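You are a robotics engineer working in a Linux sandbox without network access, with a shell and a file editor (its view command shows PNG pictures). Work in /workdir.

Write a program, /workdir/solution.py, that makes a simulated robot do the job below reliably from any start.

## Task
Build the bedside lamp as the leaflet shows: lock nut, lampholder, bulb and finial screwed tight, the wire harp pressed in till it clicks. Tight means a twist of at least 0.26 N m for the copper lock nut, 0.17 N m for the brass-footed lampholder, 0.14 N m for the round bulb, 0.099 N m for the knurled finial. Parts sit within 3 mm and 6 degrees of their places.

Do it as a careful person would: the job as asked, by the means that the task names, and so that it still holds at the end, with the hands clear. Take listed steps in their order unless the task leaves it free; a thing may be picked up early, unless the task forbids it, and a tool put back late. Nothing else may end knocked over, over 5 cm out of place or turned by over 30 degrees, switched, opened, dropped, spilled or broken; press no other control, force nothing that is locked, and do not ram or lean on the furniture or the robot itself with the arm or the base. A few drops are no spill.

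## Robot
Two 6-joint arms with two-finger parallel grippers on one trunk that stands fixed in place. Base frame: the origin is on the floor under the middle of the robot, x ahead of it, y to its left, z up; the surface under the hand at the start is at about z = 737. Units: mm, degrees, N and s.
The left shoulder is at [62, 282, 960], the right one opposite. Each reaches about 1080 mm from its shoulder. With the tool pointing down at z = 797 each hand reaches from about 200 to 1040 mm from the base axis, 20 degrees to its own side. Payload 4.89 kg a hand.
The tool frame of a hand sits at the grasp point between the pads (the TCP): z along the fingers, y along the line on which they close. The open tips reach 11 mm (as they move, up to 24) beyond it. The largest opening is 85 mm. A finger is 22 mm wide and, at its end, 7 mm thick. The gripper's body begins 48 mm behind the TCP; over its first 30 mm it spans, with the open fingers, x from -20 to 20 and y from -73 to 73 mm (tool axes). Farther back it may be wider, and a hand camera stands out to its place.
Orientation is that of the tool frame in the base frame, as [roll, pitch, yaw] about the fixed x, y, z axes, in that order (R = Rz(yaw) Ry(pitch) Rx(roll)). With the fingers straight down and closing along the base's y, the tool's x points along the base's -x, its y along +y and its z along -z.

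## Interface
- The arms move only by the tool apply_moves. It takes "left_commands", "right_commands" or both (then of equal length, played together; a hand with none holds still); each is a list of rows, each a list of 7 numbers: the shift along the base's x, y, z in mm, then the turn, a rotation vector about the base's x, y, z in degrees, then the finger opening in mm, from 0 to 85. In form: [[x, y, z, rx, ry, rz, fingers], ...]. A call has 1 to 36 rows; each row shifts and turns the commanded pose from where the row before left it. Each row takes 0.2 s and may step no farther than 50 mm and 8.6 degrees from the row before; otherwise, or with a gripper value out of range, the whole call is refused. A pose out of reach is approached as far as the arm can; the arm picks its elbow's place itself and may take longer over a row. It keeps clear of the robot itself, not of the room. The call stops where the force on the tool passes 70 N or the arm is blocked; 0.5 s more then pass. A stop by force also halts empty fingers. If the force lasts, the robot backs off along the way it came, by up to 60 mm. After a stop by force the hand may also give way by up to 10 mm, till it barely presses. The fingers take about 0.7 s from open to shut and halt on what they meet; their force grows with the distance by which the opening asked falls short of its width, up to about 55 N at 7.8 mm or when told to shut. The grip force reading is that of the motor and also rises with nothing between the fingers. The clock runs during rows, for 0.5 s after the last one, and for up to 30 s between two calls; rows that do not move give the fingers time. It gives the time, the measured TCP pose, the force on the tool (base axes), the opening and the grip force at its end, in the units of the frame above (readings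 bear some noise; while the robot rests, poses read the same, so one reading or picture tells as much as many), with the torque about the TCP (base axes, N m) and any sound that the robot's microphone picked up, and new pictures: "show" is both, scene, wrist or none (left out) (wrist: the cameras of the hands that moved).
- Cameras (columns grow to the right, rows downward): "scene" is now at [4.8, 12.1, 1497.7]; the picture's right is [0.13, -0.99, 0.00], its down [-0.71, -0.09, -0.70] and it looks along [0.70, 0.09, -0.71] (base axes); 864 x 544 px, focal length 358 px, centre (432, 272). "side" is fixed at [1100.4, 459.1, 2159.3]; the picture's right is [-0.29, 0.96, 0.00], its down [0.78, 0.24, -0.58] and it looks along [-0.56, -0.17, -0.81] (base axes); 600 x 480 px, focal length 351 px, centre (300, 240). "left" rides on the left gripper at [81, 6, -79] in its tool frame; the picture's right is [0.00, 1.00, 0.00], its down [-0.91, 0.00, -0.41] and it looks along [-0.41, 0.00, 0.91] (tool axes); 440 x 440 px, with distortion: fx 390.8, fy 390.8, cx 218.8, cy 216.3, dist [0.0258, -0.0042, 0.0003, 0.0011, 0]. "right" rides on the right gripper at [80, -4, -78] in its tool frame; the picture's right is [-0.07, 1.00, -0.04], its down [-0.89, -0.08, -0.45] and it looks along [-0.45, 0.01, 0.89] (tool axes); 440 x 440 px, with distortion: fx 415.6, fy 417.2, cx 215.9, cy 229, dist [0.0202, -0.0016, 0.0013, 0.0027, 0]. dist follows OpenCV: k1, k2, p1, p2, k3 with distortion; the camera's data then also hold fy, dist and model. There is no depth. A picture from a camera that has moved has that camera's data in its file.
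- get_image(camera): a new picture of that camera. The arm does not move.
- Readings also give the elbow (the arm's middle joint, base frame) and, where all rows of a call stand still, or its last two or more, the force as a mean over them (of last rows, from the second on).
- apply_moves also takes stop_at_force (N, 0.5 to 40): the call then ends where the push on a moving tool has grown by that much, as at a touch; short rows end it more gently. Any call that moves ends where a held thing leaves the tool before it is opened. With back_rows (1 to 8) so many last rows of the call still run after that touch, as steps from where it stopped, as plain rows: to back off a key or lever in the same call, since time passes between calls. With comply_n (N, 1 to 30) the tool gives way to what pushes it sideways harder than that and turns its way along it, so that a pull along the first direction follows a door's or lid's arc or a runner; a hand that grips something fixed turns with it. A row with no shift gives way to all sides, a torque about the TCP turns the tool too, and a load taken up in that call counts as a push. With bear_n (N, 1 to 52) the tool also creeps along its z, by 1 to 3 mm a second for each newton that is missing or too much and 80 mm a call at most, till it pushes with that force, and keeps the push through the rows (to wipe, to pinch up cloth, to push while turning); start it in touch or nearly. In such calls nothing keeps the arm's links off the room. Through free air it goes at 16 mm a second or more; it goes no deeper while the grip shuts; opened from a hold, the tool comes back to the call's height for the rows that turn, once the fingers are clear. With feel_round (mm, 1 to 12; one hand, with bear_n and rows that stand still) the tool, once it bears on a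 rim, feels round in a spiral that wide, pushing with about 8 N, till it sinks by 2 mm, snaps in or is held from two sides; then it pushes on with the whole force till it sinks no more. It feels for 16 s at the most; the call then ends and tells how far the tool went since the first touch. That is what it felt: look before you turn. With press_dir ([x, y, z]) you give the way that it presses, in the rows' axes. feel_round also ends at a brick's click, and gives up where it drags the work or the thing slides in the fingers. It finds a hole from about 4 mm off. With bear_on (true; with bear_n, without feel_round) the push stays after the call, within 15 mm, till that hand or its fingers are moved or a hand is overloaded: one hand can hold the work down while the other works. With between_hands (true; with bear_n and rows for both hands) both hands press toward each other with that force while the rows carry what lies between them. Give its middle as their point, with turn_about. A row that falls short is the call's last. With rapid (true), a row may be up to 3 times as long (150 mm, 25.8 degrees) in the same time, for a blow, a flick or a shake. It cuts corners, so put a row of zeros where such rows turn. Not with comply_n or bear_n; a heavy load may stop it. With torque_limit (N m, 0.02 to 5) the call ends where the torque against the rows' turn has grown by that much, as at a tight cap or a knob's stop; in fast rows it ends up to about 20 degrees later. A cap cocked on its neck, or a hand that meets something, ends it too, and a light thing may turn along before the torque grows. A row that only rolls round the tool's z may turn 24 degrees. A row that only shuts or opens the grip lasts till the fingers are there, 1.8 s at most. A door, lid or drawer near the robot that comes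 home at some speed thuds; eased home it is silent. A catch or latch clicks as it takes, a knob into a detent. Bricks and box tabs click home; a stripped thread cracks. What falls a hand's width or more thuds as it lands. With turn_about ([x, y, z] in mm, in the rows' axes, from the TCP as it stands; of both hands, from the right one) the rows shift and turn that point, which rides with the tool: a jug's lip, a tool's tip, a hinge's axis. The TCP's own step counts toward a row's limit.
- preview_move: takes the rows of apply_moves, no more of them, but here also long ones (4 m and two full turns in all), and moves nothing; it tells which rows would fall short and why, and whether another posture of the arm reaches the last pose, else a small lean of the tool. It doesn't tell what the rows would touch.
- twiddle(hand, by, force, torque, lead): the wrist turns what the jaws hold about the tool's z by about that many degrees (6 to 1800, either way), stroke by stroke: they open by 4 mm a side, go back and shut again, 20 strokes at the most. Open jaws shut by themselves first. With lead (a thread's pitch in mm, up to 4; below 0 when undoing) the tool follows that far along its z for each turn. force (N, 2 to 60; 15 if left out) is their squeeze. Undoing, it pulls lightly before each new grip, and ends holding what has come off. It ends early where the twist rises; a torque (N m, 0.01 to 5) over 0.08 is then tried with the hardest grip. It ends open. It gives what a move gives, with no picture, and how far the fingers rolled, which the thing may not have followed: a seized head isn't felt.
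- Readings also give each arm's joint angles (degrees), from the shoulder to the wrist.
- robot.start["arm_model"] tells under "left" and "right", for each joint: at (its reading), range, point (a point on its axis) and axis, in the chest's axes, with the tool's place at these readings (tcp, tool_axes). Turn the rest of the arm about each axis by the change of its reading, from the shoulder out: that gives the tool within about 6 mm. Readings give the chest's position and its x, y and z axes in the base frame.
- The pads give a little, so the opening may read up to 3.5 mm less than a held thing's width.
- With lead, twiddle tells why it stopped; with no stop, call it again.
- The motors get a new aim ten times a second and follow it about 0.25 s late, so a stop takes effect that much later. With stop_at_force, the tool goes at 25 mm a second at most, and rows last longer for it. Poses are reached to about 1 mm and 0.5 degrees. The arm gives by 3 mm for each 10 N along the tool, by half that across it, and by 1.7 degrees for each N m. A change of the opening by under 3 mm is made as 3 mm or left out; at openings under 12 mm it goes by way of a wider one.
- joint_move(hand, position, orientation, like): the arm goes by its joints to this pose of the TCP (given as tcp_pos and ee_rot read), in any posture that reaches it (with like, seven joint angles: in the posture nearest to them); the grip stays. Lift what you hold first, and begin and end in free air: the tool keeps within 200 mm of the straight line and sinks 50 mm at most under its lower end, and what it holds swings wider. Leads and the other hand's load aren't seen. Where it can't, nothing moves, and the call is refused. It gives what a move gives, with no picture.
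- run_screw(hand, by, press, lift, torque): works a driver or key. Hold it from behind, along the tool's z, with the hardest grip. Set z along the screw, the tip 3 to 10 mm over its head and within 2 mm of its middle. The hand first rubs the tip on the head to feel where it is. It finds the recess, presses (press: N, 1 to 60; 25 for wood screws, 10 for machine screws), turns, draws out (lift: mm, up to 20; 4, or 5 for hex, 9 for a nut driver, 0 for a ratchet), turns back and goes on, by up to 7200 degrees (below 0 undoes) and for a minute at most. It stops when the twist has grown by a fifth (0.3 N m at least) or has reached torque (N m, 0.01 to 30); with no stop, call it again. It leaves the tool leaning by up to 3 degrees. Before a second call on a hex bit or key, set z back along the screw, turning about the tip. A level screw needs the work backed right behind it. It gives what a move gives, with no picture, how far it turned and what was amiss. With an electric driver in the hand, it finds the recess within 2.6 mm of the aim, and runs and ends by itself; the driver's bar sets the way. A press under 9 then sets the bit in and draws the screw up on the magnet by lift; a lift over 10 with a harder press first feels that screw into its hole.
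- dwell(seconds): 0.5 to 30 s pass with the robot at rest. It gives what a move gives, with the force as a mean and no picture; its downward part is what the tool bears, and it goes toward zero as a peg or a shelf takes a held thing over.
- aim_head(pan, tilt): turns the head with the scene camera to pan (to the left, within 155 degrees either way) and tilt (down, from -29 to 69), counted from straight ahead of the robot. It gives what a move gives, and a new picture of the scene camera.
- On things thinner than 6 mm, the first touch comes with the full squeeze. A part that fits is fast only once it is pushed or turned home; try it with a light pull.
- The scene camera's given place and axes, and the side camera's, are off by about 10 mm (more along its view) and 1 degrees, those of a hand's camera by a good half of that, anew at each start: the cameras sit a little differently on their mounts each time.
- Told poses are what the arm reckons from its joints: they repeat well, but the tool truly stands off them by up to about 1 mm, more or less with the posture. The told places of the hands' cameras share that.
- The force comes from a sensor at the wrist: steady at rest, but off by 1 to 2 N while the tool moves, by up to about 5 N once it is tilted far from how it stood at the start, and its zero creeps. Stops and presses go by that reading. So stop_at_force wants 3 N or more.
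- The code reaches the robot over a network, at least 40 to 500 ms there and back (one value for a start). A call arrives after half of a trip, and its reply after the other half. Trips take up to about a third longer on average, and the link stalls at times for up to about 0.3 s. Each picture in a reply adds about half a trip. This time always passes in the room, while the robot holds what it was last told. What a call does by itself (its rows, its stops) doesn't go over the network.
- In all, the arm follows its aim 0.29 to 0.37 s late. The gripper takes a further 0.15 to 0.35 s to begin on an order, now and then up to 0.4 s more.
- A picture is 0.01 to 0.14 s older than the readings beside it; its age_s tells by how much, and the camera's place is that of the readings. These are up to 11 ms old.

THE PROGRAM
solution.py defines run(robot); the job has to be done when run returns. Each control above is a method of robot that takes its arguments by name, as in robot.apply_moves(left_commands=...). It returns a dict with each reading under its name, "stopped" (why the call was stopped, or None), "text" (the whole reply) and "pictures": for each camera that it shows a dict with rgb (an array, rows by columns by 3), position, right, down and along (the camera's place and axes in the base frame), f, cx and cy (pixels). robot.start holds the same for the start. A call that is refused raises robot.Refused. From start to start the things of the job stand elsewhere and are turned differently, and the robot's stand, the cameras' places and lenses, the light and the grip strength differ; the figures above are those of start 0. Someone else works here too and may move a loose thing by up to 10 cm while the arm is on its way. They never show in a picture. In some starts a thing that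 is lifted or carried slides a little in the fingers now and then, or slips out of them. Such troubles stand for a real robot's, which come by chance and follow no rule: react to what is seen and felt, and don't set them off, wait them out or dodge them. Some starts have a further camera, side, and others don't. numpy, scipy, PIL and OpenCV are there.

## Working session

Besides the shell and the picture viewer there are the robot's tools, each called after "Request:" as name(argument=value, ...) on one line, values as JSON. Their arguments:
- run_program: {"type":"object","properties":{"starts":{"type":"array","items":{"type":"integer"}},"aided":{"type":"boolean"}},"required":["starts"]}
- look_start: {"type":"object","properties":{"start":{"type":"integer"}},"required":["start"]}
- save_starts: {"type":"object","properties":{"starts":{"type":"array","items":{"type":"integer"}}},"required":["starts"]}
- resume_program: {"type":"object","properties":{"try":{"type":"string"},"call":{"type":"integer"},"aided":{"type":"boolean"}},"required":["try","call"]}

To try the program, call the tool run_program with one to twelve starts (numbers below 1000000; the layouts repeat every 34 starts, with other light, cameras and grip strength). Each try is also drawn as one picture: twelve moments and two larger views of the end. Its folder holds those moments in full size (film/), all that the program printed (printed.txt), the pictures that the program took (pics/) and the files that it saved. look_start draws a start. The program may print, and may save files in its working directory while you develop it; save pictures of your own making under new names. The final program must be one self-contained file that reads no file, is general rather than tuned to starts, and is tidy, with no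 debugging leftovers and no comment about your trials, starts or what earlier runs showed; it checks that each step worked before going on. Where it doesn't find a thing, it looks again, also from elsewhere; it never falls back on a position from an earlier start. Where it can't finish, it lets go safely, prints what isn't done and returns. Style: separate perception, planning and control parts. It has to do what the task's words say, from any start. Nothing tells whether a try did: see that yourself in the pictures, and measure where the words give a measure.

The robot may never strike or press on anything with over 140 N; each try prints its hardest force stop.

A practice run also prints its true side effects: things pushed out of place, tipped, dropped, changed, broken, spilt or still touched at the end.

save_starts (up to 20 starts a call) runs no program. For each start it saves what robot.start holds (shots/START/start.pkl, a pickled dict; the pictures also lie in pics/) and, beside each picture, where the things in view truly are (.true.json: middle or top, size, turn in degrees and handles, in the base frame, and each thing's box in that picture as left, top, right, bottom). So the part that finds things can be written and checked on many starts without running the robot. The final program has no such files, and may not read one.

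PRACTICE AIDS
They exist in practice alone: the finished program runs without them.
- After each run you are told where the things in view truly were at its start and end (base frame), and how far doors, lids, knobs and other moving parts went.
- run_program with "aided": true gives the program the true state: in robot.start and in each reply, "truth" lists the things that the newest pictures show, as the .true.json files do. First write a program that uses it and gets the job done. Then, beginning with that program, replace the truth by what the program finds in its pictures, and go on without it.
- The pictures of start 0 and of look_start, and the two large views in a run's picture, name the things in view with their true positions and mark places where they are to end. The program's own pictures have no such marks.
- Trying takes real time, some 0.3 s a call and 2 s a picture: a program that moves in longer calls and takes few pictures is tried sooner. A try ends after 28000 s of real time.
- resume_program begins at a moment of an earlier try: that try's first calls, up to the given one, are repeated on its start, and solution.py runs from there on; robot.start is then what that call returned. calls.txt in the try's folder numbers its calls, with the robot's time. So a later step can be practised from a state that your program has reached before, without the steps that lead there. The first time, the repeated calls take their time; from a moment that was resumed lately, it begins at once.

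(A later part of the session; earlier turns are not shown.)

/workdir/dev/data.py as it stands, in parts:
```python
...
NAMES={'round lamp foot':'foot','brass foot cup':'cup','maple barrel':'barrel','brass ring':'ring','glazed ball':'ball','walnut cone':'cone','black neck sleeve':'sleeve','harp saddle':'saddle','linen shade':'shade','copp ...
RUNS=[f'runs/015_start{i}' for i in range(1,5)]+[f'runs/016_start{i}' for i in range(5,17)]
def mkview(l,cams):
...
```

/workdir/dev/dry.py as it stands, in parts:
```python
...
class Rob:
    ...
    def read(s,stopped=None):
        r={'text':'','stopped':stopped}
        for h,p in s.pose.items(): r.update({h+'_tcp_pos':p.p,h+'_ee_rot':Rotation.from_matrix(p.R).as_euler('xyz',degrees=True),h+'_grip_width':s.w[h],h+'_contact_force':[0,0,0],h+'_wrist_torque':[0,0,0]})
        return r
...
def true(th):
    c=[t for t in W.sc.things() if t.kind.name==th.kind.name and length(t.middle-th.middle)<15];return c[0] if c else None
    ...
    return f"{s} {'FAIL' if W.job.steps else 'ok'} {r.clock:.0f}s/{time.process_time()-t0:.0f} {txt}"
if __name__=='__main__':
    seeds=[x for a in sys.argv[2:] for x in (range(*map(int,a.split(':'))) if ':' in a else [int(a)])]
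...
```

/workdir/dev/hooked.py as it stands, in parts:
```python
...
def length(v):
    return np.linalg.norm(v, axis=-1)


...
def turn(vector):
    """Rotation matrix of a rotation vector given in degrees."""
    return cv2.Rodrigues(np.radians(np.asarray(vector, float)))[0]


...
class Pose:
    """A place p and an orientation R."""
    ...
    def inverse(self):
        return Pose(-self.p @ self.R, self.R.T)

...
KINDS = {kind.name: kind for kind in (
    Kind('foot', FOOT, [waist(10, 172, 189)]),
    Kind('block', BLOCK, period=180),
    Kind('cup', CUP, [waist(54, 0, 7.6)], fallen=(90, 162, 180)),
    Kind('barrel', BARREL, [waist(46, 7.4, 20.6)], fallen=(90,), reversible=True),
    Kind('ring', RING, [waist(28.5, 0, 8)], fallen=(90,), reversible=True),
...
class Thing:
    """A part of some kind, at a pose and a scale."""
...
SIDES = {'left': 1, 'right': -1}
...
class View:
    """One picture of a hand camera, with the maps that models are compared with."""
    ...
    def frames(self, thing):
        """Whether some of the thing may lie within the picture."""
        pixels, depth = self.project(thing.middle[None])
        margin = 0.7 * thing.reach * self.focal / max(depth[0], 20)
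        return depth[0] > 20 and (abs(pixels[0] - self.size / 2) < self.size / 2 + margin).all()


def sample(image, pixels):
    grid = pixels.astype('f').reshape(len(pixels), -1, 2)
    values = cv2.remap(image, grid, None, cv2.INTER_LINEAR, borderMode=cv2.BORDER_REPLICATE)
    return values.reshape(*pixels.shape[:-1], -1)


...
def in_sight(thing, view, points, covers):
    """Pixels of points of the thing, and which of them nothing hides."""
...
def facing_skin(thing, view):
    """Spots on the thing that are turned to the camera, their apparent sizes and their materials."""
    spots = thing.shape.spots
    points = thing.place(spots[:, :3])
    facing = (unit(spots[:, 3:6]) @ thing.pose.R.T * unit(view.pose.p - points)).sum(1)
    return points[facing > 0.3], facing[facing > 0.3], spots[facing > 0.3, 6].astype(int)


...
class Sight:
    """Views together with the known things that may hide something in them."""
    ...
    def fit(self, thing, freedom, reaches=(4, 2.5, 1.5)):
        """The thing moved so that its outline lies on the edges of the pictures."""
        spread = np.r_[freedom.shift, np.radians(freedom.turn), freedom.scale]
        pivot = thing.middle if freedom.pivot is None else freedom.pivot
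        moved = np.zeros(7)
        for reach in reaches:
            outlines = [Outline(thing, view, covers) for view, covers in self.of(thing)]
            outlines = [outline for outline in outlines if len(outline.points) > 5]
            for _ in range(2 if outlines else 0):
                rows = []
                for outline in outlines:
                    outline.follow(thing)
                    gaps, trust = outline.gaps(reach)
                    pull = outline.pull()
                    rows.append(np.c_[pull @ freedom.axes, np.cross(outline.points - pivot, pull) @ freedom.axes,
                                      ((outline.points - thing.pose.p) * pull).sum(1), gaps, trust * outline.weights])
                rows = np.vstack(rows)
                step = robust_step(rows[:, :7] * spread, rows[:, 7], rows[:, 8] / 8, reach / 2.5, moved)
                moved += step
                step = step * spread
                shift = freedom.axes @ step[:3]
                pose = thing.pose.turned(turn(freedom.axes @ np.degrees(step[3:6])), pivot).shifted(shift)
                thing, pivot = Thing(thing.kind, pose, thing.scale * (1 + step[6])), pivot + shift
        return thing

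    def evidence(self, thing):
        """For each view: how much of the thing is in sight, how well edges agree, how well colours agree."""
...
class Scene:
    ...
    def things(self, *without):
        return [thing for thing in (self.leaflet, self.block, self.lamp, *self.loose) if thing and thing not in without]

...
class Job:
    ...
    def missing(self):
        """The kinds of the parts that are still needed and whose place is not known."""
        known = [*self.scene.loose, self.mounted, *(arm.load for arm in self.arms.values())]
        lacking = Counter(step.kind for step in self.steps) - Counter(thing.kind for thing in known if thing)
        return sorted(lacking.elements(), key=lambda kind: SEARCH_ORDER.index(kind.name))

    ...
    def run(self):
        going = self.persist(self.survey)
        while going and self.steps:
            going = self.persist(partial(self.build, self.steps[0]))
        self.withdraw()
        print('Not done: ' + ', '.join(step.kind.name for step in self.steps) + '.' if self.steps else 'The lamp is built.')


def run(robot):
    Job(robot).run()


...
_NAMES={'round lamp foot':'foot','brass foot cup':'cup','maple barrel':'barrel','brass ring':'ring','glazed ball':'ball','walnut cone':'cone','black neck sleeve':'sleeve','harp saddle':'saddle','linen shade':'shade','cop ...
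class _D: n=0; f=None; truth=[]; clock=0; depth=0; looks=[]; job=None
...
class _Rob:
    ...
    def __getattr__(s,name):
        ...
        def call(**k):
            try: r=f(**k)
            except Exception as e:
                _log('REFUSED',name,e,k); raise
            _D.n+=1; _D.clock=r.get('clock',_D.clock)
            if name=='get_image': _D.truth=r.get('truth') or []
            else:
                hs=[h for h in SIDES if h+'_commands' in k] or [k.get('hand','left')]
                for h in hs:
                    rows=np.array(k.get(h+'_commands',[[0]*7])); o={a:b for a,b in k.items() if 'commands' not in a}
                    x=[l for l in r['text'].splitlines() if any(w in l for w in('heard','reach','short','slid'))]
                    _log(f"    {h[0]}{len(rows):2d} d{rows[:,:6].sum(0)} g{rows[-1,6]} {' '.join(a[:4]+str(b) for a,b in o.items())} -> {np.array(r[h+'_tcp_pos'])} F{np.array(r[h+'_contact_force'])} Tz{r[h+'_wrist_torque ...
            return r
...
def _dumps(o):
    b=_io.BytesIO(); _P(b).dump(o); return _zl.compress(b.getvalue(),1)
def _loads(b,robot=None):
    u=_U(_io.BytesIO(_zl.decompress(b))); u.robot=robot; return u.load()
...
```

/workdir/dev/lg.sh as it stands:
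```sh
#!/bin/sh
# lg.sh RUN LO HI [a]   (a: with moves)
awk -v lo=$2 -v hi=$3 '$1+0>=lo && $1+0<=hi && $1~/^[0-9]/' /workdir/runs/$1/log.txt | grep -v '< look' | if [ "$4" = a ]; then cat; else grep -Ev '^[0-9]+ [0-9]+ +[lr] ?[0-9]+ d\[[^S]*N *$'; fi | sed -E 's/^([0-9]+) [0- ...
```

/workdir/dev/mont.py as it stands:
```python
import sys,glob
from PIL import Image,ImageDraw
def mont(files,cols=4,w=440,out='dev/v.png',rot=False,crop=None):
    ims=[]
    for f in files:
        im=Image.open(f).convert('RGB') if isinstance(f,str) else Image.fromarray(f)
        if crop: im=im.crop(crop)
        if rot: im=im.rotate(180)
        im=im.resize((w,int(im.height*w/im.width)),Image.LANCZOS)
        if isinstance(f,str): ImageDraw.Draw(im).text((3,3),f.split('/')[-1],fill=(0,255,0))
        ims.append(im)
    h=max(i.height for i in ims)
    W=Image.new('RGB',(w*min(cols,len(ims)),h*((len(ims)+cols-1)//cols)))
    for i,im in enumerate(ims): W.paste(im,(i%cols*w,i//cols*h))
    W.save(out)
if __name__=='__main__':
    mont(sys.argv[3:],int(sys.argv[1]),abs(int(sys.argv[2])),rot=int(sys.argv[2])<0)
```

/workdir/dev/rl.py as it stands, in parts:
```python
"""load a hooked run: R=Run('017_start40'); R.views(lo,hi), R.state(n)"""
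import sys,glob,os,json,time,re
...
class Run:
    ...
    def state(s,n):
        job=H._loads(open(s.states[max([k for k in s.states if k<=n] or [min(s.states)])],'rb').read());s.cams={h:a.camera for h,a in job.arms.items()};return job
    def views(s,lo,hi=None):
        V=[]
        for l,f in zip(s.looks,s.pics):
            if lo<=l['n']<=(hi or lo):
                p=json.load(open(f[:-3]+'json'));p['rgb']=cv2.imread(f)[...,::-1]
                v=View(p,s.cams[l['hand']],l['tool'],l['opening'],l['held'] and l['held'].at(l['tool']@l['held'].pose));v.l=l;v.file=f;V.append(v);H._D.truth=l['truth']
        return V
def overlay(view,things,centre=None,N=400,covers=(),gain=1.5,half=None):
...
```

```bash
cd /workdir && cat src/10_models.py | sed -n 1,260p
```

```text
# ======================================================================================
# Models: the parts
# ======================================================================================

GRAIN = 2.5  # spacing of the sample points on a shape

# How each material looks beside the grey mat: log(red / green), log(blue / green), log(brightness).
MATERIALS = {
    'brass': (0.18, -0.56, -0.2), 'maple': (0.12, -0.28, 0.05), 'walnut': (0.24, -0.18, -0.62),
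    'copper': (0.42, -0.31, -0.25), 'teal': (-0.52, 0.08, -0.45), 'linen': (0.04, -0.1, 0.0),
    'beech': (0.2, -0.28, -0.05), 'white': (0.0, 0.01, 0.45), 'steel': (0.0, -0.01, 0.15),
    'black': (-0.01, 0.04, -0.95),
}
MATERIAL_NAMES = [*MATERIALS, 'hole']


def _shares(size):
    count = max(1, int(np.ceil(size / GRAIN)))
    return (np.arange(count) + 0.5) / count


def lathe(profile, material, pose=Pose(), sides=32, stretch=(1, 1, 1)):
    """Edge and surface samples of a turned solid.

    The profile is a closed loop of (radius, height[, material from here on]) that runs out
    along the bottom, up the outside and back along the top; the closing piece is the bore.
    Where a material is named, a line shows. An edge sample holds its place, its span, the normals
    of its two faces and whether it is a line; a surface sample its place, area vector and material.
    """
    ring = np.array([heading((k + 0.5) * 360 / sides) for k in range(sides)])
    grid = pose(np.array([(ring * v[0] + Z * v[1]) * stretch for v in profile]))
    above = np.roll(grid, -1, 0)
    beside, opposite = np.roll(grid, -1, 1), np.roll(above, -1, 1)
    areas = np.cross(opposite - grid, above - beside) / 2
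    normals = unit(areas)
    paints = list(itertools.accumulate(profile, lambda last, v: v[2] if len(v) > 2 else last, initial=material))[1:]
    paints[-1] = 'hole'
    edges, skin = [], []
    bore = len(profile) - 1
    for i in range(len(profile)):
        rim = (beside[i], normals[min(i, bore - 1)], normals[max(i - 1, 0)], len(profile[i]) > 2 or i in (0, bore))
        rib = (above[i], normals[i], np.roll(normals[i], 1, 0), False)
        for end, first, second, seam in (rim, rib) if i < bore else (rim,):
            span = end - grid[i]
            sharp = seam | ((first * second).sum(1) < 0.72)
            shares = _shares(length(span).max())
            edges += [np.c_[grid[i] + s * span, span / len(shares), first, second, sharp] for s in shares if span.any()]
        across = max(length(beside[i] - grid[i]).max(), length(opposite[i] - above[i]).max())
        cells = list(itertools.product(_shares(length(above[i] - grid[i]).max()), _shares(across)))
        for a, b in cells if across else ():
            points = (1 - a) * ((1 - b) * grid[i] + b * beside[i]) + a * ((1 - b) * above[i] + b * opposite[i])
            skin.append(np.c_[points, areas[i] / len(cells), np.full(sides, MATERIAL_NAMES.index(paints[i]))])
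    return np.vstack(edges), np.vstack(skin)


def tube(bore, radius, low, high, material, pose=Pose(), **options):
    return lathe([(bore, low), (radius, low), (radius, high), (bore, high)], material, pose, **options)


def box(low, high, material):
    half = (np.array(high) - low) / 2
    middle = Pose((half + low) * [1, 1, 0])
    return tube(0, 2 ** 0.5, low[2], high[2], material, middle, sides=4, stretch=(half[0], half[1], 1))


def wire(points, radius, material):
    points = np.array(points, float)
    pieces = []
        edges, skin = tube(0, radius, 0, length(b - a), material, Pose(a, swing(Z, b - a)), sides=10)
        pieces.append((edges[abs(unit(edges[:, 3:6]) @ unit(b - a)) > 0.9], skin))
    return pieces


def arc(radius, centre, low, high, count=10):
    """Profile points of a sphere between two heights."""
    angles = np.linspace(*np.arcsin((np.array([low, high]) - centre) / radius), count)
    return [(round(radius * np.cos(a), 3), centre + radius * np.sin(a)) for a in angles]


class Shape:
    """Solids joined into one body, at the kit's nominal size."""

    def __init__(self, *solids):
        self.edges = np.vstack([edges for edges, _ in solids])
        self.skin = skin = np.vstack([skin for _, skin in solids])
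        self.points = skin[:, :3]
        outside = length(skin[:, 3:6]) * (skin[:, 6] < len(MATERIALS))
        self.spots = skin[np.sort(np.random.default_rng(0).choice(len(skin), 400, p=outside / outside.sum()))]
        self.middle = (self.edges[:, :3].min(0) + self.edges[:, :3].max(0)) / 2
        self.height = self.edges[:, 2].max()
        self.reach = length(self.points - self.middle).max()

    def solid(self, pose=Pose()):
        """The shape as one solid of a larger body."""
        edges, skin = self.edges.copy(), self.skin.copy()
        for table, width in ((edges, 12), (skin, 6)):
            table[:, :width] = (table[:, :width].reshape(-1, 3) @ pose.R.T).reshape(-1, width)
            table[:, :3] += pose.p
        return edges, skin


BORE = 5.45
FOOT_RADIUS, FOOT_HEIGHT, ROD_RADIUS, ROD_TOP = 62, 22, 4.9, 189.5
SOCKET_X, SOCKET_TOP = 36, 16
HARP_HUB, HARP_TOP = 124.5, 135
SHADE_HUB = 92
GLOBE_RADIUS, GLOBE_CENTRE = 22.6, 47.8

FOOT = Shape(lathe([(0, 0), (FOOT_RADIUS, 0), (FOOT_RADIUS, 11), (48, 18), (25, FOOT_HEIGHT),
                    (ROD_RADIUS, FOOT_HEIGHT, 'brass'), (ROD_RADIUS, ROD_TOP), (0, ROD_TOP)], 'walnut', sides=48))
CUP = Shape(lathe([(BORE, 0), (28, 0), (28, 7.6), (20, 10), (11, 12), (BORE, 12)], 'brass'))
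BARREL = Shape(lathe([(BORE, 0), (19.2, 0), (24, 7.4), (24, 20.6), (19.2, 28), (BORE, 28)], 'maple'))
RING = Shape(lathe([(BORE, 0), (14.3, 0), (14.3, 7.2), (13.6, 8), (BORE, 8)], 'brass'))
BALL = Shape(lathe([(BORE, 0), *arc(26.1, 22, 0, 44), (BORE, 44)], 'teal'))
CONE = Shape(lathe([(BORE, 0), (21, 0), (21, 8.7), (11.9, 26), (BORE, 26)], 'walnut'))
SLEEVE = Shape(tube(BORE, 10, 0, 14, 'black'))
NUT = Shape(tube(5.15, 11.4, 0, 10, 'copper'))
SADDLE = Shape(tube(BORE, 10.4, 0, 9, 'steel'), box((8, -6.3, 0), (42.2, 6.3, 2.8), 'steel'),
               box((-42.2, -6.3, 0), (-8, 6.3, 2.8), 'steel'),
               *(tube(2.55, 6.3, 2.8, SOCKET_TOP, 'steel', Pose(X * x), sides=20) for x in (-SOCKET_X, SOCKET_X)))
HOLDER = Shape(lathe([(5.1, 0), (12.5, 0), (15.5, 4), (15.5, 9, 'white'), (15.5, 42), (7.5, 42)], 'brass'))
BULB = Shape(lathe([(0, 0), (2.9, 0), (4.5, 2.5), (4.5, 13), (7.1, 18), (8.1, 24.8, 'white'),
                    *arc(GLOBE_RADIUS, GLOBE_CENTRE, 28.5, 70, 13), (0, 70.4)], 'steel'))
FINIAL = Shape(lathe([(3.1, 0), (9, 0), (9, 8.5), (3.8, 12.3), (6.8, 16.8), (6.8, 19.8), (0, 27.7)], 'brass', sides=20))
HARP_BOW = ((SOCKET_X, 0), (35.7, 26), (42, 64), (34.9, 97.7), (29.2, 104.9), (9, 119.3))
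HARP = Shape(tube(0, 9, 115.3, HARP_HUB, 'brass', sides=20), tube(0, 2.8, HARP_HUB, HARP_TOP, 'brass', sides=12),
             *(piece for side in (-1, 1) for piece in wire([(side * x, 0, z) for x, z in HARP_BOW], 1.9, 'brass')))
BLOCK = Shape(box((-82, -18, 0), (82, 18, 31), 'beech'))
SHADE = Shape(lathe([(72, 0), (74, 0), (74, 5.5, 'linen'), (50, 89, 'teal'), (49.6, 96), (46.7, 96)], 'teal', sides=48),
              tube(3.65, 11, SHADE_HUB - 3, SHADE_HUB, 'brass', sides=20),
              *(piece for yaw in (0, 120, 240)
                for piece in wire([heading(yaw) * r + Z * (SHADE_HUB - 1) for r in (11, 48)], 1.9, 'brass')))
HARP_IN_BLOCK = (-30.5, 0, 4)
LEAFLET_LENGTH = 350

# The work place, measured from the block that is screwed to it: x away from the robot, y to its left.
MAT = np.array([(-283, -123), (95, 525)])
OWN_BENCH = np.array([(-305, -290), (260, 580)])


def neighbours_height(x, y):
    """How high the things of the neighbouring work places may stand: a rack, and leaflets that lean back."""
    left, right = np.clip(1.75 * (x + 70), 0, 310) * (y > 598), np.clip(1.75 * (x - 60), 0, 310) * (y < -265)
    return np.maximum(left + right, 135 * (((y > 582) & (x < -90)) | (y > 620) | (y < -480)))


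@dataclass(eq=False)
class Hold:
    """A round stretch of a part on which the pads can bear: its width and the ends of its axis."""
    width: float
    ends: np.ndarray
    cost: float = 0


def waist(width, low, high, x=0, cost=0):
    return Hold(width, np.array([(x, 0, low), (x, 0, high)]), cost)


@dataclass(eq=False)
class Kind:
    """A kind of part. Its own z is up on the finished lamp."""
    name: str
    shape: Shape
    holds: list = field(default_factory=lambda: [waist(0, 0, 0)])
    squeeze: float = 85  # by how much less than its width the fingers are asked to close
    rests: tuple = (0,)  # tilts in which it is laid out
    fallen: tuple = ()  # further tilts in which it may come to rest
    period: int = 0  # turn about z after which it looks the same; 0 if round
    reversible: bool = False  # the same either way up
    rolls: tuple = ()  # if it is a sphere: the tilts worth trying
    perches: bool = False  # sits so loosely on its thread that it is started before it is let go
    most_lean: float = 100  # of the hand that sets it on the lamp


KINDS = {kind.name: kind for kind in (
    Kind('foot', FOOT, [waist(10, 172, 189)]),
    Kind('block', BLOCK, period=180),
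    Kind('cup', CUP, [waist(54, 0, 7.6)], fallen=(90, 162, 180)),
    Kind('barrel', BARREL, [waist(46, 7.4, 20.6)], fallen=(90,), reversible=True),
    Kind('ring', RING, [waist(28.5, 0, 8)], fallen=(90,), reversible=True),
    Kind('ball', BALL, [waist(50, 18, 26)], fallen=(45, 90), reversible=True, rolls=(0, 30, 45, 60, 75, 90)),
    Kind('cone', CONE, [waist(40, 0, 8.7)], fallen=(90, 118, 180)),
    Kind('sleeve', SLEEVE, [waist(19, 0, 14)], fallen=(90,), reversible=True),
    Kind('saddle', SADDLE, [waist(20, 0, 9), *(waist(12.6, 0, SOCKET_TOP, x, 40) for x in (-SOCKET_X, SOCKET_X))],
         fallen=(90, 180), period=180),
    Kind('nut', NUT, [waist(23, 0, 10)], fallen=(90,), reversible=True),
    Kind('lampholder', HOLDER, [waist(31, 20, 40)], rests=(90,), fallen=(0, 180), perches=True, most_lean=3),
    Kind('bulb', BULB, [waist(45, GLOBE_CENTRE - 4, GLOBE_CENTRE + 4)], squeeze=5, rests=(70, 107),
         rolls=(52, 70, 88, 107)),
    Kind('harp', HARP, [waist(18, 115.3, HARP_HUB), waist(5.6, HARP_HUB, HARP_TOP, cost=25)], fallen=(86,), period=180),
    Kind('shade', SHADE, [Hold(4, np.outer((19, 35), heading(yaw)) + Z * (SHADE_HUB - 1)) for yaw in (0, 120, 240)],
         period=120, most_lean=12),
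    Kind('finial', FINIAL, [waist(17.8, 0, 8.5)], squeeze=5, rests=(100,), fallen=(0,), perches=True, most_lean=3),
)}


@dataclass
class Thread:
    pitch: float
    travel: float  # from where the part rests when it is set on, down to its seat
    tight: float  # the twist that the task asks for
    nudge: float = 1.5  # the step of the last turns
    lean: float = 1.5  # how far the hand's aim is lowered during them


@dataclass
class Step:
    """One panel of the leaflet. Heights are those of the part's underside over the table."""
    kind: Kind
    seat: float
    entry: float = ROD_TOP  # where it first meets what it goes on
    thread: Thread = None

    @property
    def landing(self):
        return self.seat + (self.thread.travel if self.thread else 0)


STEPS = [Step(KINDS[name], *rest) for name, *rest in (
    ('cup', 22), ('barrel', 34), ('ring', 62), ('ball', 70), ('ring', 114), ('cone', 122), ('sleeve', 148),
    ('saddle', 162),
    ('nut', 171, ROD_TOP, Thread(1.0, 7.2, 0.26, nudge=3.5, lean=6)),
    ('lampholder', 182.8, ROD_TOP, Thread(1.0, 4.4, 0.17)),
    ('bulb', 206.6, 225, Thread(2.8, 7.8, 0.14)),
    ('harp', 165.4, 162 + SOCKET_TOP),
    ('shade', 202.4, 213),
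    ('finial', 293.4, 300.5, Thread(1.0, 6.5, 0.099)),
)]


class Thing:
    """A part of some kind, at a pose and a scale."""

    def __init__(self, kind, pose, scale):
        self.kind, self.shape, self.pose, self.scale = kind, kind.shape, pose, scale
        self.middle = self.place(self.shape.middle)
        self.handle = self.place(kind.holds[0].ends.mean(0))
        self.reach = self.shape.reach * scale

    def place(self, points):
        return self.pose(np.asarray(points) * self.scale)

    @cached_property
    def points(self):
        return self.place(self.shape.points)

    @cached_property
    def footprint(self):
        return cv2.convexHull(self.points[:, :2].astype('f'))

    @property
    def tilt(self):
        return angle_between(self.pose.axis, Z)

    @property
    def lying(self):
        return abs(self.pose.axis[2]) < 0.95
```

Request:
save_starts(starts=[40,41,43,44,45,46,47,48,49,50,51,52,53,54,55])

```text
shots/40: start.pkl, pics/000_scene.true.json, pics/000_right.true.json, pics/000_left.true.json, pics/000_side.true.json
shots/41: start.pkl, pics/000_scene.true.json, pics/000_right.true.json, pics/000_left.true.json, pics/000_side.true.json
shots/43: start.pkl, pics/000_scene.true.json, pics/000_right.true.json, pics/000_left.true.json, pics/000_side.true.json
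shots/44: start.pkl, pics/000_scene.true.json, pics/000_right.true.json, pics/000_left.true.json, pics/000_side.true.json
shots/45: start.pkl, pics/000_scene.true.json, pics/000_right.true.json, pics/000_left.true.json, pics/000_side.true.json
shots/46: start.pkl, pics/000_scene.true.json, pics/000_right.true.json, pics/000_left.true.json, pics/000_side.true.json
shots/47: start.pkl, pics/000_scene.true.json, pics/000_right.true.json, pics/000_left.true.json, pics/000_side.true.json
shots/48: start.pkl, pics/000_scene.true.json, pics/000_right.true.json, pics/000_left.true.json, pics/000_side.true.json
shots/49: start.pkl, pics/000_scene.true.json, pics/000_right.true.json, pics/000_left.true.json, pics/000_side.true.json
shots/50: start.pkl, pics/000_scene.true.json, pics/000_right.true.json, pics/000_left.true.json, pics/000_side.true.json
shots/51: start.pkl, pics/000_scene.true.json, pics/000_right.true.json, pics/000_left.true.json, pics/000_side.true.json
shots/52: start.pkl, pics/000_scene.true.json, pics/000_right.true.json, pics/000_left.true.json, pics/000_side.true.json
shots/53: start.pkl, pics/000_scene.true.json, pics/000_right.true.json, pics/000_left.true.json, pics/000_side.true.json
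shots/54: start.pkl, pics/000_scene.true.json, pics/000_right.true.json, pics/000_left.true.json, pics/000_side.true.json
shots/55: start.pkl, pics/000_scene.true.json, pics/000_right.true.json, pics/000_left.true.json, pics/000_side.true.json
```

```bash
cd /workdir && sed -n 260,367p src/10_models.py; cat runs/023_start45/pics/004_right.json | tr -d ' \n' | head -c 600; echo; cat shots/1/pics/*scene.true.json | tr -d ' \n' | head -c 500
```

```text
        return abs(self.pose.axis[2]) < 0.95

    def at(self, pose):
        return Thing(self.kind, pose, self.scale)

    def resting(self, spot):
        """The thing with its middle over the spot and its lowest point at the spot's height."""
        low = self.place(self.shape.edges[:, :3])[:, 2].min()
        return self.at(self.pose.shifted(spot - np.r_[self.middle[:2], low]))

    def flipped(self):
        return self.at(self.pose.turned(turn(self.pose.R[:, 0] * 180), self.middle))


# ======================================================================================
# Models: the robot
# ======================================================================================

SIDES = {'left': 1, 'right': -1}
WIDE_OPEN = 85
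PAD_HALF, PAD_LENGTH, PAD_THICK = 11, 37, 7
ARM_BASE = np.array([60.0, 420.0, 960.0])  # of the left arm; the right one is its mirror image
UPPER_ARM, FOREARM, WRIST_SIDE, WRIST_LINK, HAND_LENGTH = 425, 392, 134, 100, 242
JOINT_RANGE = np.array([(-60, 80), (-40, 105), (14, 150), (20, 215), (22, 142), (-172, 172)])  # as far as used
HAND_SPHERES = np.array([(0, 0, -5, 45), (0, 0, -60, 72), (0, 0, -110, 62), (0, 0, -180, 52), (82, 0, -95, 34)])
HAND_CAMERA = np.array([80, 0, -77])
HAND_GAZE = np.array([-0.37, 0, 0.93])  # the middle of what the camera sees beside the fingers
LINK_RADIUS = 50


def fingertip(opening):
    """How far beyond the tool's centre point the fingers reach."""
    return -33 + np.sqrt(57 ** 2 - (opening / 2 - 6) ** 2)


def finger_boxes(opening):
    """Opposite corners of the pads, of their backs and of the last joints."""
    tip, half = fingertip(opening), opening / 2
    return [((-x, side * half, tip - far), (x, side * (half + thick), tip - near))
            for x, thick, near, far in ((PAD_HALF, PAD_THICK, 0, PAD_LENGTH), (PAD_HALF, 14, 7, 45), (19, 30, 40, 55))
            for side in (-1, 1)]


def box_points(boxes, spacing):
    """Points on the faces of boxes."""
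    points = []
    for corners in boxes:
        lines = [np.linspace(a, b, int(abs(b - a) / spacing) + 2) for a, b in zip(*corners)]
        grid = np.stack(np.meshgrid(*lines), -1).reshape(-1, 3)
        points.append(grid[((grid == corners[0]) | (grid == corners[1])).any(1)])
    return np.vstack(points)


HAND_POINTS = np.vstack([
    [38 * heading(yaw) - Z * back for yaw in range(0, 360, 12) for back in range(96, 225, 9)],  # the body
    box_points([((-20, -26, -62), (20, 26, -48)), ((-20, -38, -78), (20, 38, -62)),
                ((-31, -42, -100), (31, 42, -78)),  # the palm
                ((-58, -20, -120), (-30, 20, -81)), ((36, -12, -140), (80, 12, -108)),  # the plug and the bracket
                ((64, -21, -112), (88, 21, -74)), ((80, -21, -112), (101, 21, -80))], 9)])  # the camera


@lru_cache(maxsize=None)
def finger_points(opening):
    """Points on the fingers and on the outer links that drive them."""
    boxes, tip = finger_boxes(opening), fingertip(opening)
    crank = np.radians(33) - np.arcsin((opening / 2 - 6) / 57)
    knuckle = (37 + 32 * np.cos(crank), -82 + 32 * np.sin(crank))
    links = np.vstack([np.linspace((opening / 2 + 31, tip - 47), knuckle, 8), np.linspace(knuckle, (42, -98), 5)])
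    return np.vstack([box_points(boxes[:4], 4), box_points(boxes[4:], 7),
                      [(x, side * y, z) for y, z in links for side in (-1, 1) for x in (-14, -7, 0, 7, 14)]])


@dataclass
class Posture:
    joints: np.ndarray
    links: np.ndarray  # centres of the spheres that hold the forearm and the wrist
    tool: Pose

    @property
    def spheres(self):
        return np.vstack([np.c_[self.links, np.full(len(self.links), LINK_RADIUS)],
                          np.c_[self.tool(HAND_SPHERES[:, :3]), HAND_SPHERES[:, 3]]])


def shoulder(hand):
    return ARM_BASE * [1, SIDES[hand], 1]


def posture(hand, tool, slack=0):
    """The arm's elbow-up posture for a tool pose, or None if that is out of the joints' range."""
    mirror = np.array([1, SIDES[hand], 1])
    z, x = tool.axis * mirror, tool.R[:, 0] * mirror
    wrist = tool.p * mirror - HAND_LENGTH * z - ARM_BASE
    swivel = bearing(wrist) + np.degrees(np.arcsin(min(WRIST_SIDE / length(wrist[:2]), 1)))
    out, side = heading(swivel), heading(swivel + 90)
    pitch = np.arctan2(-z[2], z @ out)
    link = np.sin(pitch) * out + np.cos(pitch) * Z
    ahead, up = (wrist - WRIST_LINK * link) @ out, wrist[2] - WRIST_LINK * link[2]
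    bend = np.arccos(np.clip((ahead ** 2 + up ** 2 - UPPER_ARM ** 2 - FOREARM ** 2) / (2 * UPPER_ARM * FOREARM), -1, 1))
    lift = np.arctan2(ahead, up) - np.arctan2(FOREARM * np.sin(bend), UPPER_ARM + FOREARM * np.cos(bend))
    roll = np.arctan2(np.linalg.det([link, x, z]), -link @ x)
    joints = np.r_[-swivel, np.degrees([lift, bend, lift + bend + np.pi / 2 - pitch, np.arccos(-z @ side), roll])]
    if (joints < JOINT_RANGE[:, 0] - slack).any() or (joints > JOINT_RANGE[:, 1] + slack).any():
        return None
    elbow, end = UPPER_ARM * (np.sin(lift) * out + np.cos(lift) * Z), ahead * out + up * Z
    links = [end + (elbow - end) * share for share in (1, 0.8, 0.6, 0.4, 0.2, 0)]
    links += [end - side * WRIST_SIDE / 2, wrist - 115 * link, wrist - 50 * link, wrist - 15 * z]
    return Posture(joints, (np.array(links) + ARM_BASE) * mirror, tool)
{"position":[599.0,9.0,1135.5],"right":[-0.3038,0.9523,0.0281],"down":[0.8926,0.2743,0.3577],"along":[0.333,0.1336,-0.9334],"f":360.5,"cx":227.6,"cy":224.8,"fy":360.8,"dist":[0.0404,-0.0199,0.0001,0.0006,0],"model":"radial","age_s":0.054}
{"time_s":0.0,"things":[{"name":"roundlampfoot","centre":[702.0,97.0,827.0],"size":[121.0,121.0,186.0],"yaw":20.0,"tilt":0,"foot_top_z":[734.0,920.0],"box":[409,234,449,297]},{"name":"brassfootcup","centre":[957.0,-176.0,740.0],"size":[55.0,52.0,12.0],"yaw":145.0,"tilt":0,"foot_top_z":[735.0,746.0],"box":[506,228,519,239]},{"name":"maplebarrel","centre":[639.0,277.0,748.0],"size":[47.0,45.0,27.0],"yaw":173.0,"tilt":0,"foot_top_z":[735.0,762.0],"box":[357,283,374,298]},{"name":"brassring","centre
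```

```bash
cd /workdir && cat > dev/sv.py <<'E'
"""survey benchmark: sv.py run... -> dev/sv/RUN.pk (job) ; helpers load(run), truths(start)"""
from rl import *
import pickle
ALL=[f'015_start{i}' for i in range(1,5)]+[f'016_start{i}' for i in range(5,17)]+['017_start40','017_start41','020_start43']+[f'023_start{i}' for i in range(44,56)]
def campose(p): return Pose(np.array(p['position'],float),Rotation.from_matrix(np.c_[p['right'],p['down'],p['along']]).as_matrix())
def start_of(run): return int(run.split('start')[1])
def load(run,cams,n=18):
    S=pickle.load(open(f'/workdir/shots/{start_of(run)}/start.pkl','rb'));V=[]
    M={h:Pose(np.array(S[h+'_tcp_pos'],float),Rotation.from_euler('xyz',S[h+'_ee_rot'],degrees=True).as_matrix()).inverse@campose(S['pictures'][h]) for h in SIDES}
    for f in sorted((f for f in glob.glob(f'/workdir/runs/{run}/pics/*t.png') if '/000_' not in f),key=lambda f:int(f.split('/')[-1].split('_')[0]))[:n]:
        p=json.load(open(f[:-3]+'json'));p['rgb']=cv2.imread(f)[...,::-1];h=f.split('_')[-1][:-4]
        V.append(View(p,cams[h],campose(p)@M[h].inverse,85))
    return V
def truths(run):
    T={}
    for f in glob.glob(f'/workdir/shots/{start_of(run)}/pics/*.true.json'):
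        for t in json.load(open(f))['things']:
            if t['name'] in H._NAMES: T[t['name'],tuple(t['centre'])]=t
    return list(T.values())
class Rob:
    def __init__(s,run): s.start=pickle.load(open(f'/workdir/shots/{start_of(run)}/start.pkl','rb'));s.start.pop('pictures')
def survey(run):
    job=Job(Rob(run));cams={h:a.camera for h,a in job.arms.items()};V=load(run,cams);H._D.truth=truths(run)
    job.sweep=lambda:V;D=[];job.confirm=D.extend;job.restock=lambda:None
    t=time.process_time();job.survey();sc=job.scene
    bad=[]
    for th in sc.things(sc.leaflet,sc.block):
        c=[length(th.middle-t['centre']) for t in H._D.truth if H._NAMES[t['name']]==th.kind.name]
        if not c or min(c)>4: bad.append(f'{th.kind.name}:{min(c or [-1]):.0f}')
    print(run,f'{time.process_time()-t:.0f}s doubtful',[t.kind.name for t in D if t.kind.name!='bulb'],'missing',[k.name for k in job.missing()],'bad',bad,flush=True)
    os.makedirs('/workdir/dev/sv',exist_ok=True);open(f'/workdir/dev/sv/{run}.pk','wb').write(H._dumps((sc,cams)))
def saved(run):
    sc,cams=H._loads(open(f'/workdir/dev/sv/{run}.pk','rb').read());H._D.truth=truths(run);return sc,cams,load(run,cams)
def safe(run):
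    try: survey(run)
    except Exception as e: print(run,'FAILED',repr(e),flush=True)
if __name__=='__main__':
    import multiprocessing as mp
    with mp.Pool(2) as p: p.map(safe,sys.argv[1:] or ALL,1)
E
nohup dev/py dev/sv.py > /tmp/sv.txt 2>&1 &
cd /workdir; W=200 dev/lg.sh 023_start55 0 1200 | grep -i -E "saddle|SNAG" | grep -v "^[0-9]* < find saddle 0.[01]" | head -50
```

```text
38 > confirm ['bulb', 'saddle', 'finial']
94 < find saddle 0.27 saddle mid[619.1 36.1 760.1] tilt89.5 dir6 ERR[-299.9 -149.9 2.1] Ttilt0 Tyaw-7.0 (8.8s)
94 > confirm ['saddle']
100 < find saddle 0.25 saddle mid[620.2 31.3 760.1] tilt88.3 dir6 ERR[-298.8 -154.7 2.1] Ttilt0 Tyaw-7.0
257 > build =========== saddle
257 < plan_part left saddle tool [633.3 -8.1 780.7] ax[-4.6 19 -53.8] yaw13.6 lean86 cost101 held[-14.7 -32.1 34.3] goal None
257 > take left saddle tool [633.3 -8.1 780.7] ax[-4.6 19 -53.8] yaw13.6 lean86 cost101 held[-14.7 -32.1 34.3]
259 < track saddle backing 0.12 hue 0.20 moved[-8.3 -2.5 -0.7] turned[-1 -0.9 0.8]
259 !!SNAG in take the saddle is not where it was
259 > build =========== saddle
266 < find saddle 0.28 saddle mid[627.2 -39.1 760.1] tilt89.1 dir6 ERR[-291.8 -225.1 2.1] Ttilt0 Tyaw-7.0
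266 < plan_part left saddle tool [640.3 -78.6 780.7] ax[-4.6 19 -53.8] yaw13.6 lean87 cost99 held[-14.9 -32.1 34.2] goal None
266 > take left saddle tool [640.3 -78.6 780.7] ax[-4.6 19 -53.8] yaw13.6 lean87 cost99 held[-14.9 -32.1 34.2]
269 < track saddle backing 0.12 hue 0.21 moved[-7.4 -2.4 -0.1] turned[0.7 0.3 -0.5]
269 !!SNAG in take the saddle is not where it was
309 > build =========== saddle
316 > confirm ['saddle']
322 > confirm ['saddle']
329 > confirm ['saddle']
335 < find saddle 0.28 saddle mid[624.9 -15.7 760.1] tilt87.9 dir6 ERR[-294.1 -201.7 2.1] Ttilt0 Tyaw-7.0
374 < find saddle 0.26 saddle mid[617.3 56 760.1] tilt89.4 dir6 ERR[-301.7 -130 2.1] Ttilt0 Tyaw-7.0 (7.0s)
374 > confirm ['saddle']
380 < find saddle 0.26 saddle mid[617.7 51.6 760.1] tilt88.2 dir6 ERR[-301.3 -134.4 2.1] Ttilt0 Tyaw-7.0
380 < plan_part left saddle tool [630.9 12.2 780.7] ax[-4.6 19 -53.8] yaw13.6 lean86 cost101 held[-14.7 -32.1 34.4] goal None
380 > take left saddle tool [630.9 12.2 780.7] ax[-4.6 19 -53.8] yaw13.6 lean86 cost101 held[-14.7 -32.1 34.4]
383 < track saddle backing 0.11 hue 0.21 moved[-6.9 2.4 0] turned[0 -0 2.3]
383 !!SNAG in take the saddle is not where it was
383 > build =========== saddle
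390 < find saddle 0.27 saddle mid[627.1 -39.1 760] tilt89.6 dir6 ERR[-291.9 -225.1 2] Ttilt0 Tyaw-7.0
390 < plan_part left saddle tool [640.3 -78.6 780.7] ax[-4.6 19 -53.8] yaw13.6 lean87 cost99 held[-15 -32.1 34.1] goal None
390 > take left saddle tool [640.3 -78.6 780.7] ax[-4.6 19 -53.8] yaw13.6 lean87 cost99 held[-15 -32.1 34.1]
393 < track saddle backing 0.14 hue 0.24 moved[-6 -1 0] turned[-0.1 0 -2.4]
393 !!SNAG in take the saddle is not where it was
393 > build =========== saddle
400 > confirm ['saddle']
406 > confirm ['saddle']
414 < find saddle 0.21 saddle mid[598.1 235.3 760] tilt88.0 dir6 ERR[-320.9 49.3 2] Ttilt0 Tyaw-7.0
414 > confirm ['saddle']
421 < plan_part left saddle tool [623.2 -15.5 775.6] ax[0 0 -57.3] yaw111.0 lean0 cost34 held[0 0 25.7] goal None
421 > take left saddle tool [623.2 -15.5 775.6] ax[0 0 -57.3] yaw111.0 lean0 cost34 held[0 0 25.7]
425 < track saddle backing 0.16 hue 0.93 moved[1.2 -1.8 0.3] turned[0 0 0]
425 !!SNAG in take the saddle is not where it was
466 > build =========== saddle
474 > confirm ['saddle']
481 > confirm ['saddle']
488 > confirm ['saddle']
494 < find saddle 0.27 saddle mid[621.6 16.7 759.8] tilt88.3 dir6 ERR[-297.4 -169.3 1.8] Ttilt0 Tyaw-7.0
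494 < plan_part left saddle tool [634.9 -22.9 780.9] ax[-4.6 19 -53.8] yaw13.6 lean86 cost103 held[-14.7 -32.1 34.8] goal None
494 > take left saddle tool [634.9 -22.9 780.9] ax[-4.6 19 -53.8] yaw13.6 lean86 cost103 held[-14.7 -32.1 34.8]
497 < track saddle backing 0.12 hue 0.20 moved[-8.1 -1.8 -0.1] turned[0.6 0.2 -0.6]
```

```bash
cd /workdir; grep -E "find (saddle|finial)" runs/023_start55/log.txt | awk '{print $1,$5,$6,$8,$9,$10,$11,$13,$14,$15}' | awk '{e=$8; sub(/ERR\[/,"",e); if (e*e<100 && $9*$9<100) print}' | head -20; grep -E "find (saddle|finial)" runs/023_start55/log.txt | head -6 | cut -c1-150; cat > /tmp/a.py <<'E'
from rl import *
R=Run('023_start55');job=R.state(101);sc=job.scene
th=Thing(KINDS['saddle'],Pose(np.array([919,186,sc.table]),turn(Z*-7)),sc.scale)
V=[v for v in R.views(0,56) if v.frames(th)]
ims=[]
for v in V:
    s=Sight([v],sc.things());e=s.evidence(th)
    p,a,pa=facing_skin(th,v);px,seen=in_sight(th,v,p,[])
    if seen.sum()>3:
        print(v.l['n'],v.l['hand'],e,np.median(sample(v.tones,px[seen]),axis=0))
        ims.append(overlay(v,[],th.middle,N=250,half=70,gain=1.0))
f=[t for t in sc.loose if t.kind.name=='saddle'][0]
V=R.views(95,100)
print(Sight(V).evidence(f))
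mont(ims[:9]+[overlay(v,[f],N=250,half=70,gain=1.0) for v in V],6,250)
E
dev/py /tmp/a.py
```

```text
38 finial 0.26 mid[823.1 136.3 757.3] tilt99.8 ERR[0.1 0.3 0.3]
56 finial 0.39 mid[823.8 136.4 757.2] tilt99.7 ERR[0.8 0.4 0.2]
537 saddle 0.17 mid[917.1 184.1 757.8] tilt0.0 ERR[-1.9 -1.9 -0.2]
589 saddle 0.00 (0.0s)      
608 saddle 0.00 (0.0s)      
630 saddle 0.36 mid[918.7 186.6 757.6] tilt0.0 ERR[-0.3 0.6 -0.4]
634 saddle 0.00 (0.0s)      
642 saddle 0.36 mid[919.2 186.6 757.6] tilt0.0 ERR[0.2 0.6 -0.4]
38 110 < find saddle 0.18 saddle mid[630.4 588.1 757.6] tilt0.0 dir6 ERR[-288.6 402.1 -0.4] Ttilt0 Tyaw-7.0 (4.5s)
38 110 < find finial 0.26 finial mid[823.1 136.3 757.3] tilt99.8 dir-14 ERR[0.1 0.3 0.3] Ttilt100 Tyaw77.0 (2.7s)
50 164 < find saddle 0.11 saddle mid[630 586 758.1] tilt0.0 dir6 ERR[-289 400 0.1] Ttilt0 Tyaw-7.0 (0.7s)
56 177 < find finial 0.39 finial mid[823.8 136.4 757.2] tilt99.7 dir-13 ERR[0.8 0.4 0.2] Ttilt100 Tyaw77.0 (0.4s)
94 242 < find saddle 0.27 saddle mid[619.1 36.1 760.1] tilt89.5 dir6 ERR[-299.9 -149.9 2.1] Ttilt0 Tyaw-7.0 (8.8s)
100 262 < find saddle 0.25 saddle mid[620.2 31.3 760.1] tilt88.3 dir6 ERR[-298.8 -154.7 2.1] Ttilt0 Tyaw-7.0 (2.2s)
3 right [[0.85 0.2  0.75]] [ 0.   -0.07 -0.14]
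13 right [[0.86 0.22 0.78]] [ 0.   -0.07 -0.04]
15 right [[0.73 0.06 0.74]] [ 0.01 -0.07 -0.14]
17 right [[0.74 0.17 0.72]] [ 0.   -0.07 -0.18]
19 right [[0.78 0.26 0.75]] [ 0.   -0.07 -0.13]
22 left [[0.78 0.22 0.78]] [ 0.   -0.06 -0.11]
24 left [[0.76 0.21 0.78]] [ 0.   -0.07 -0.02]
26 left [[0.14 0.25 0.73]] [ 0.01 -0.07  0.05]
28 left [[0.49 0.29 0.79]] [ 0.01 -0.07 -0.06]
30 left [[0.83 0.38 0.77]] [ 0.01 -0.07  0.  ]
32 left [[0.77 0.34 0.82]] [ 0.01 -0.06 -0.04]
34 left [[0.44 0.1  0.77]] [ 0.01 -0.07 -0.16]
36 left [[0.73 0.23 0.75]] [ 0.   -0.07 -0.13]
38 left [[0.86 0.23 0.75]] [ 0.01 -0.07 -0.13]
52 left [[0.89 0.36 0.8 ]] [ 0.   -0.06 -0.02]
54 left [[0.75 0.26 0.69]] [ 0.01 -0.08 -0.16]
56 left [[0.81 0.24 0.71]] [ 0.01 -0.08 -0.14]
[[1.   0.39 0.97]
 [0.96 0.07 0.98]
 [1.   0.36 0.97]]
```

View /workdir/dev/v.png

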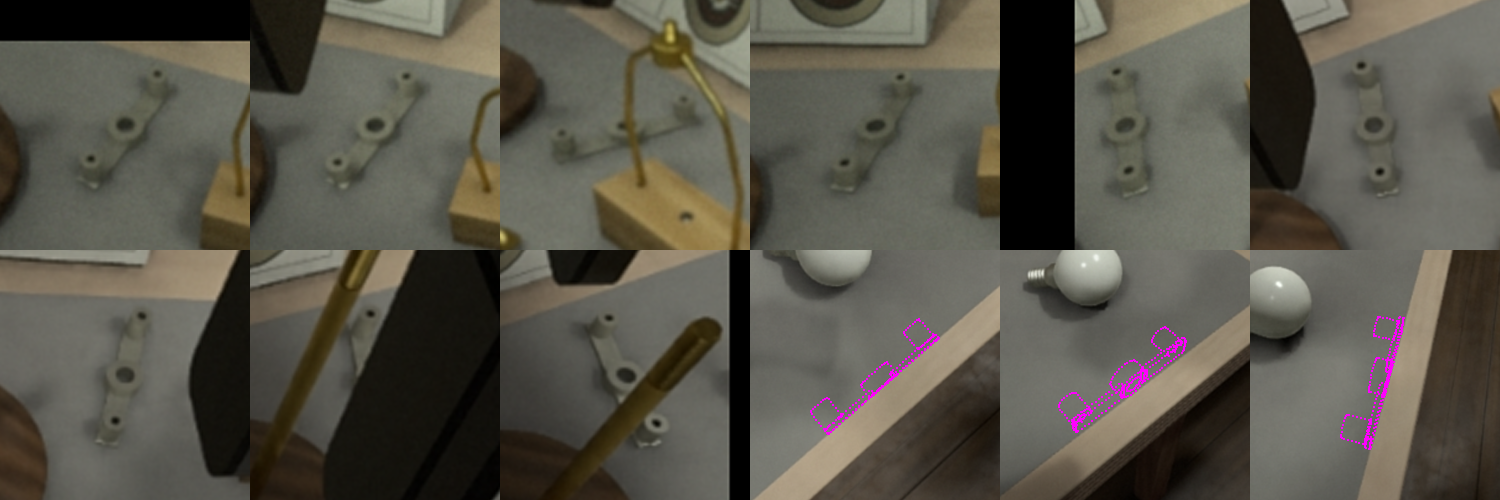

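```bash
cd /workdir; grep -n "SNAG" runs/023_start53/log.txt | cut -c1-140; W=210 dev/lg.sh 023_start53 640 680 a | tail -48
```

```text
165:104 243 !!SNAG in build stopped in row 6 (right hand): the held thing left the tool; the commanded pose is now the measured one
190:120 282 !!SNAG in build stopped in row 7 (right hand): the held thing left the tool; the commanded pose is now the measured one
276:172 379 !!SNAG in take the barrel is not where it was
373:229 530 !!SNAG in put_on stopped in row 14 (right hand): the held thing left the tool; the commanded pose is now the measured one
476:302 668 !!SNAG in take the ring is not where it was
500:317 698 !!SNAG in put_on stopped in row 5 (left hand): the held thing left the tool; the commanded pose is now the measured one
997:662 1422 !!SNAG in put_on the right hand has no free way
1003:665 1438 !!SNAG in set_down the arm fell short of a pose
1009:668 1445 !!SNAG in set_down stopped in row 5 (right hand): the arm was blocked (hand on something outside); the commanded pose is now t
1015:671 1452 !!SNAG in set_down the arm fell short of a pose
1021:674 1460 !!SNAG in set_down stopped in row 10 (right hand): the arm was blocked (hand on something outside); the commanded pose is now 
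1028:677 1469 !!SNAG in set_down the arm fell short of a pose
653 r13 d[163.1 247.2 -270.9 -14.5 52.3 31] g54.0 -> [643.2 -212.5 818.4] F[2.5 1 -1.2] Tz-0.01 w53.6 0.1N 
654 < track bulb backing 0.69 hue 0.89 moved[0.1 -0.1 0.3] turned[-0 0.1 -1.3]
654 < sight_resting bulb mid[625 -223.5 763.4] tilt70.0 dir30 ERR[0 0.5 0.4] Ttilt70 Tyaw-109.0
655 r 2 d[0.2 -0.3 0 0 0 -1.3] g54.0 -> [643.2 -212.9 818.4] F[2.8 1.1 -1.8] Tz-0.02 w53.6 0.1N 
656 r15 d[0 0 -44.7 0 0 0] g54.0 stop4 -> [643 -212.9 773.7] F[2.7 0.9 -1.7] Tz-0.03 w53.6 0.1N 
657 r 1 d[0 0 0 0 0 0] g38.0 -> [643 -212.9 773.9] F[3.1 0.8 -1] Tz-0.03 w41.2 17.9N 
658 r 7 d[0 0 45 0 0 0] g38.0 -> [643.6 -212.8 819.1] F[2.7 1 -2.8] Tz-0.03 w41.2 17.5N 
658 > put_on 
659 r21 d[125.6 289 224.4 35.9 -60.1 2.2] g38.0 -> [768.6 75.7 1043.9] F[-1.2 0.4 1.7] Tz-0.03 w41.2 17.7N 
661 r 6 d[-44.4 71.3 0 0 0 0] g38.0 -> [725 147 1043.1] F[-1.3 0.6 1.2] Tz-0.01 w41.2 18.1N 
662 < track bulb backing 0.43 hue 0.03 moved[-0.1 -0.2 0.2] turned[6 -14.9 -0.5]
662 < sight_load bulb mid[730.9 149 1019.9] tilt15.6 dir-107 ERR[2.9 1 0.9] Ttilt3 Tyaw-132.0
662 < track foot backing 0.61 hue 0.54 moved[0.3 0 -0.4] turned[0 0 -3.1]
662 < locate_lamp 0.61 moved[0.3 0 -0.4] foot mid[749.6 113.2 853.8] tilt0.0 dir26 ERR[0.6 -0.8 15.8] Ttilt0 Tyaw102.0
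662 !!SNAG in put_on the right hand has no free way
662 > put_back 
663 r 3 d[0 0 0 0 0 0] g38.0 -> [725.1 146.9 1043.2] F[-1.5 0.5 1.1] Tz-0.03 w41.2 17.9N 
664 r13 d[0 0 12 0 0 0] g38.0 stop4 -> [725 146.8 1055.8] F[-1 0.6 1] Tz-0.03 w41.2 17.9N 
664 > set_down 
665 r26 d[-79.4 -360.4 -254.1 -38.4 75.8 -6] g38.0 -> [647 -213.4 811.4] F[3.6 1 -2.9] Tz-0.03 w41.2 17.6N 
665 !!SNAG in set_down the arm fell short of a pose
665 > put_back 
666 r 3 d[0 0 0 0 0 0] g38.0 -> [647.1 -213.3 811.3] F[3.6 1.1 -2.9] Tz-0.02 w41.2 18.1N 
667 r13 d[0 0 12 0 0 0] g38.0 stop4 -> [645.7 -213.2 815.3] F[3.5 0.6 -2.9] Tz-0.07 w41.2 17.8N 
667 > set_down 
668 r 5 d[-1.9 0.2 -21.7 0.2 1.2 0.1] g38.0 -> [648.2 -212.6 812.1] F[4.1 1.4 -2.2] Tz-0.01 w41.2 17.8N STOP:row 5 (right arm was blocked (hand on somethi
668 !!SNAG in set_down stopped in row 5 (right hand): the arm was blocked (hand on something outside); the commanded pose is now the measured one
668 > put_back 
669 r 3 d[0 0 0 0 0 0] g38.0 -> [648.6 -212.4 811.9] F[3.9 1.1 -2.4] Tz-0.03 w41.2 17.8N 
670 r13 d[0 0 12 0 0 0] g38.0 stop4 -> [649.4 -212.2 821.9] F[3.5 0.7 -1.9] Tz-0.07 w41.2 17.7N 
670 > set_down 
671 r 5 d[-3.1 -0.6 -22.4 -0.1 1.1 0.1] g38.0 -> [649.6 -212 809.9] F[3.3 0.9 -2.9] Tz-0.03 w41.2 17.9N 
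671 !!SNAG in set_down the arm fell short of a pose
671 > put_back 
672 r 3 d[0 0 0 0 0 0] g38.0 -> [649.6 -212 809.9] F[3.4 0.5 -2.8] Tz-0.08 w41.2 18.1N 
673 r13 d[0 0 12 0 0 0] g38.0 stop4 -> [647.6 -212.4 815.8] F[3.3 0.7 -2.5] Tz-0.07 w41.2 17.8N 
673 > set_down 
674 r10 d[-4.5 -1.2 -20.2 -0.3 1.6 0.2] g38.0 -> [649.5 -214.4 812.4] F[3.2 0.9 -2.3] Tz-0.03 w41.2 17.6N STOP:row 10 (right arm was blocked (hand on someth
674 !!SNAG in set_down stopped in row 10 (right hand): the arm was blocked (hand on something outside); the commanded pose is now the measured one
674 > withdraw 
674 > put_back 
675 r 3 d[0 0 0 0 0 0] g38.0 -> [650.7 -213.9 812.1] F[3 0.3 -2] Tz-0.08 w41.2 17.5N 
676 r13 d[0 0 12 0 0 0] g38.0 stop4 -> [650.8 -213.9 822.3] F[3.1 0.4 -2.8] Tz-0.10 w41.2 17.7N 
676 > set_down 
677 r10 d[-4.4 1.2 -22.7 -0.1 1 0] g38.0 -> [649.1 -212.6 810.4] F[3.7 0.9 -2.2] Tz-0.03 w41.2 17.6N 
677 !!SNAG in set_down the arm fell short of a pose
678 l 5 d[0 0 0 0 0 0] g40.6 -> [480 459.7 1090.5] F[0.5 0.5 -0.6] Tz0.00 w40.8 0.0N 
679 r22 d[-169.1 -247.4 279.6 12.5 -66.9 -25.4] g38.0 -> [477.2 -460.1 1078.8] F[-0.1 1.4 0.9] Tz0.01 w41.2 17.5N 
```

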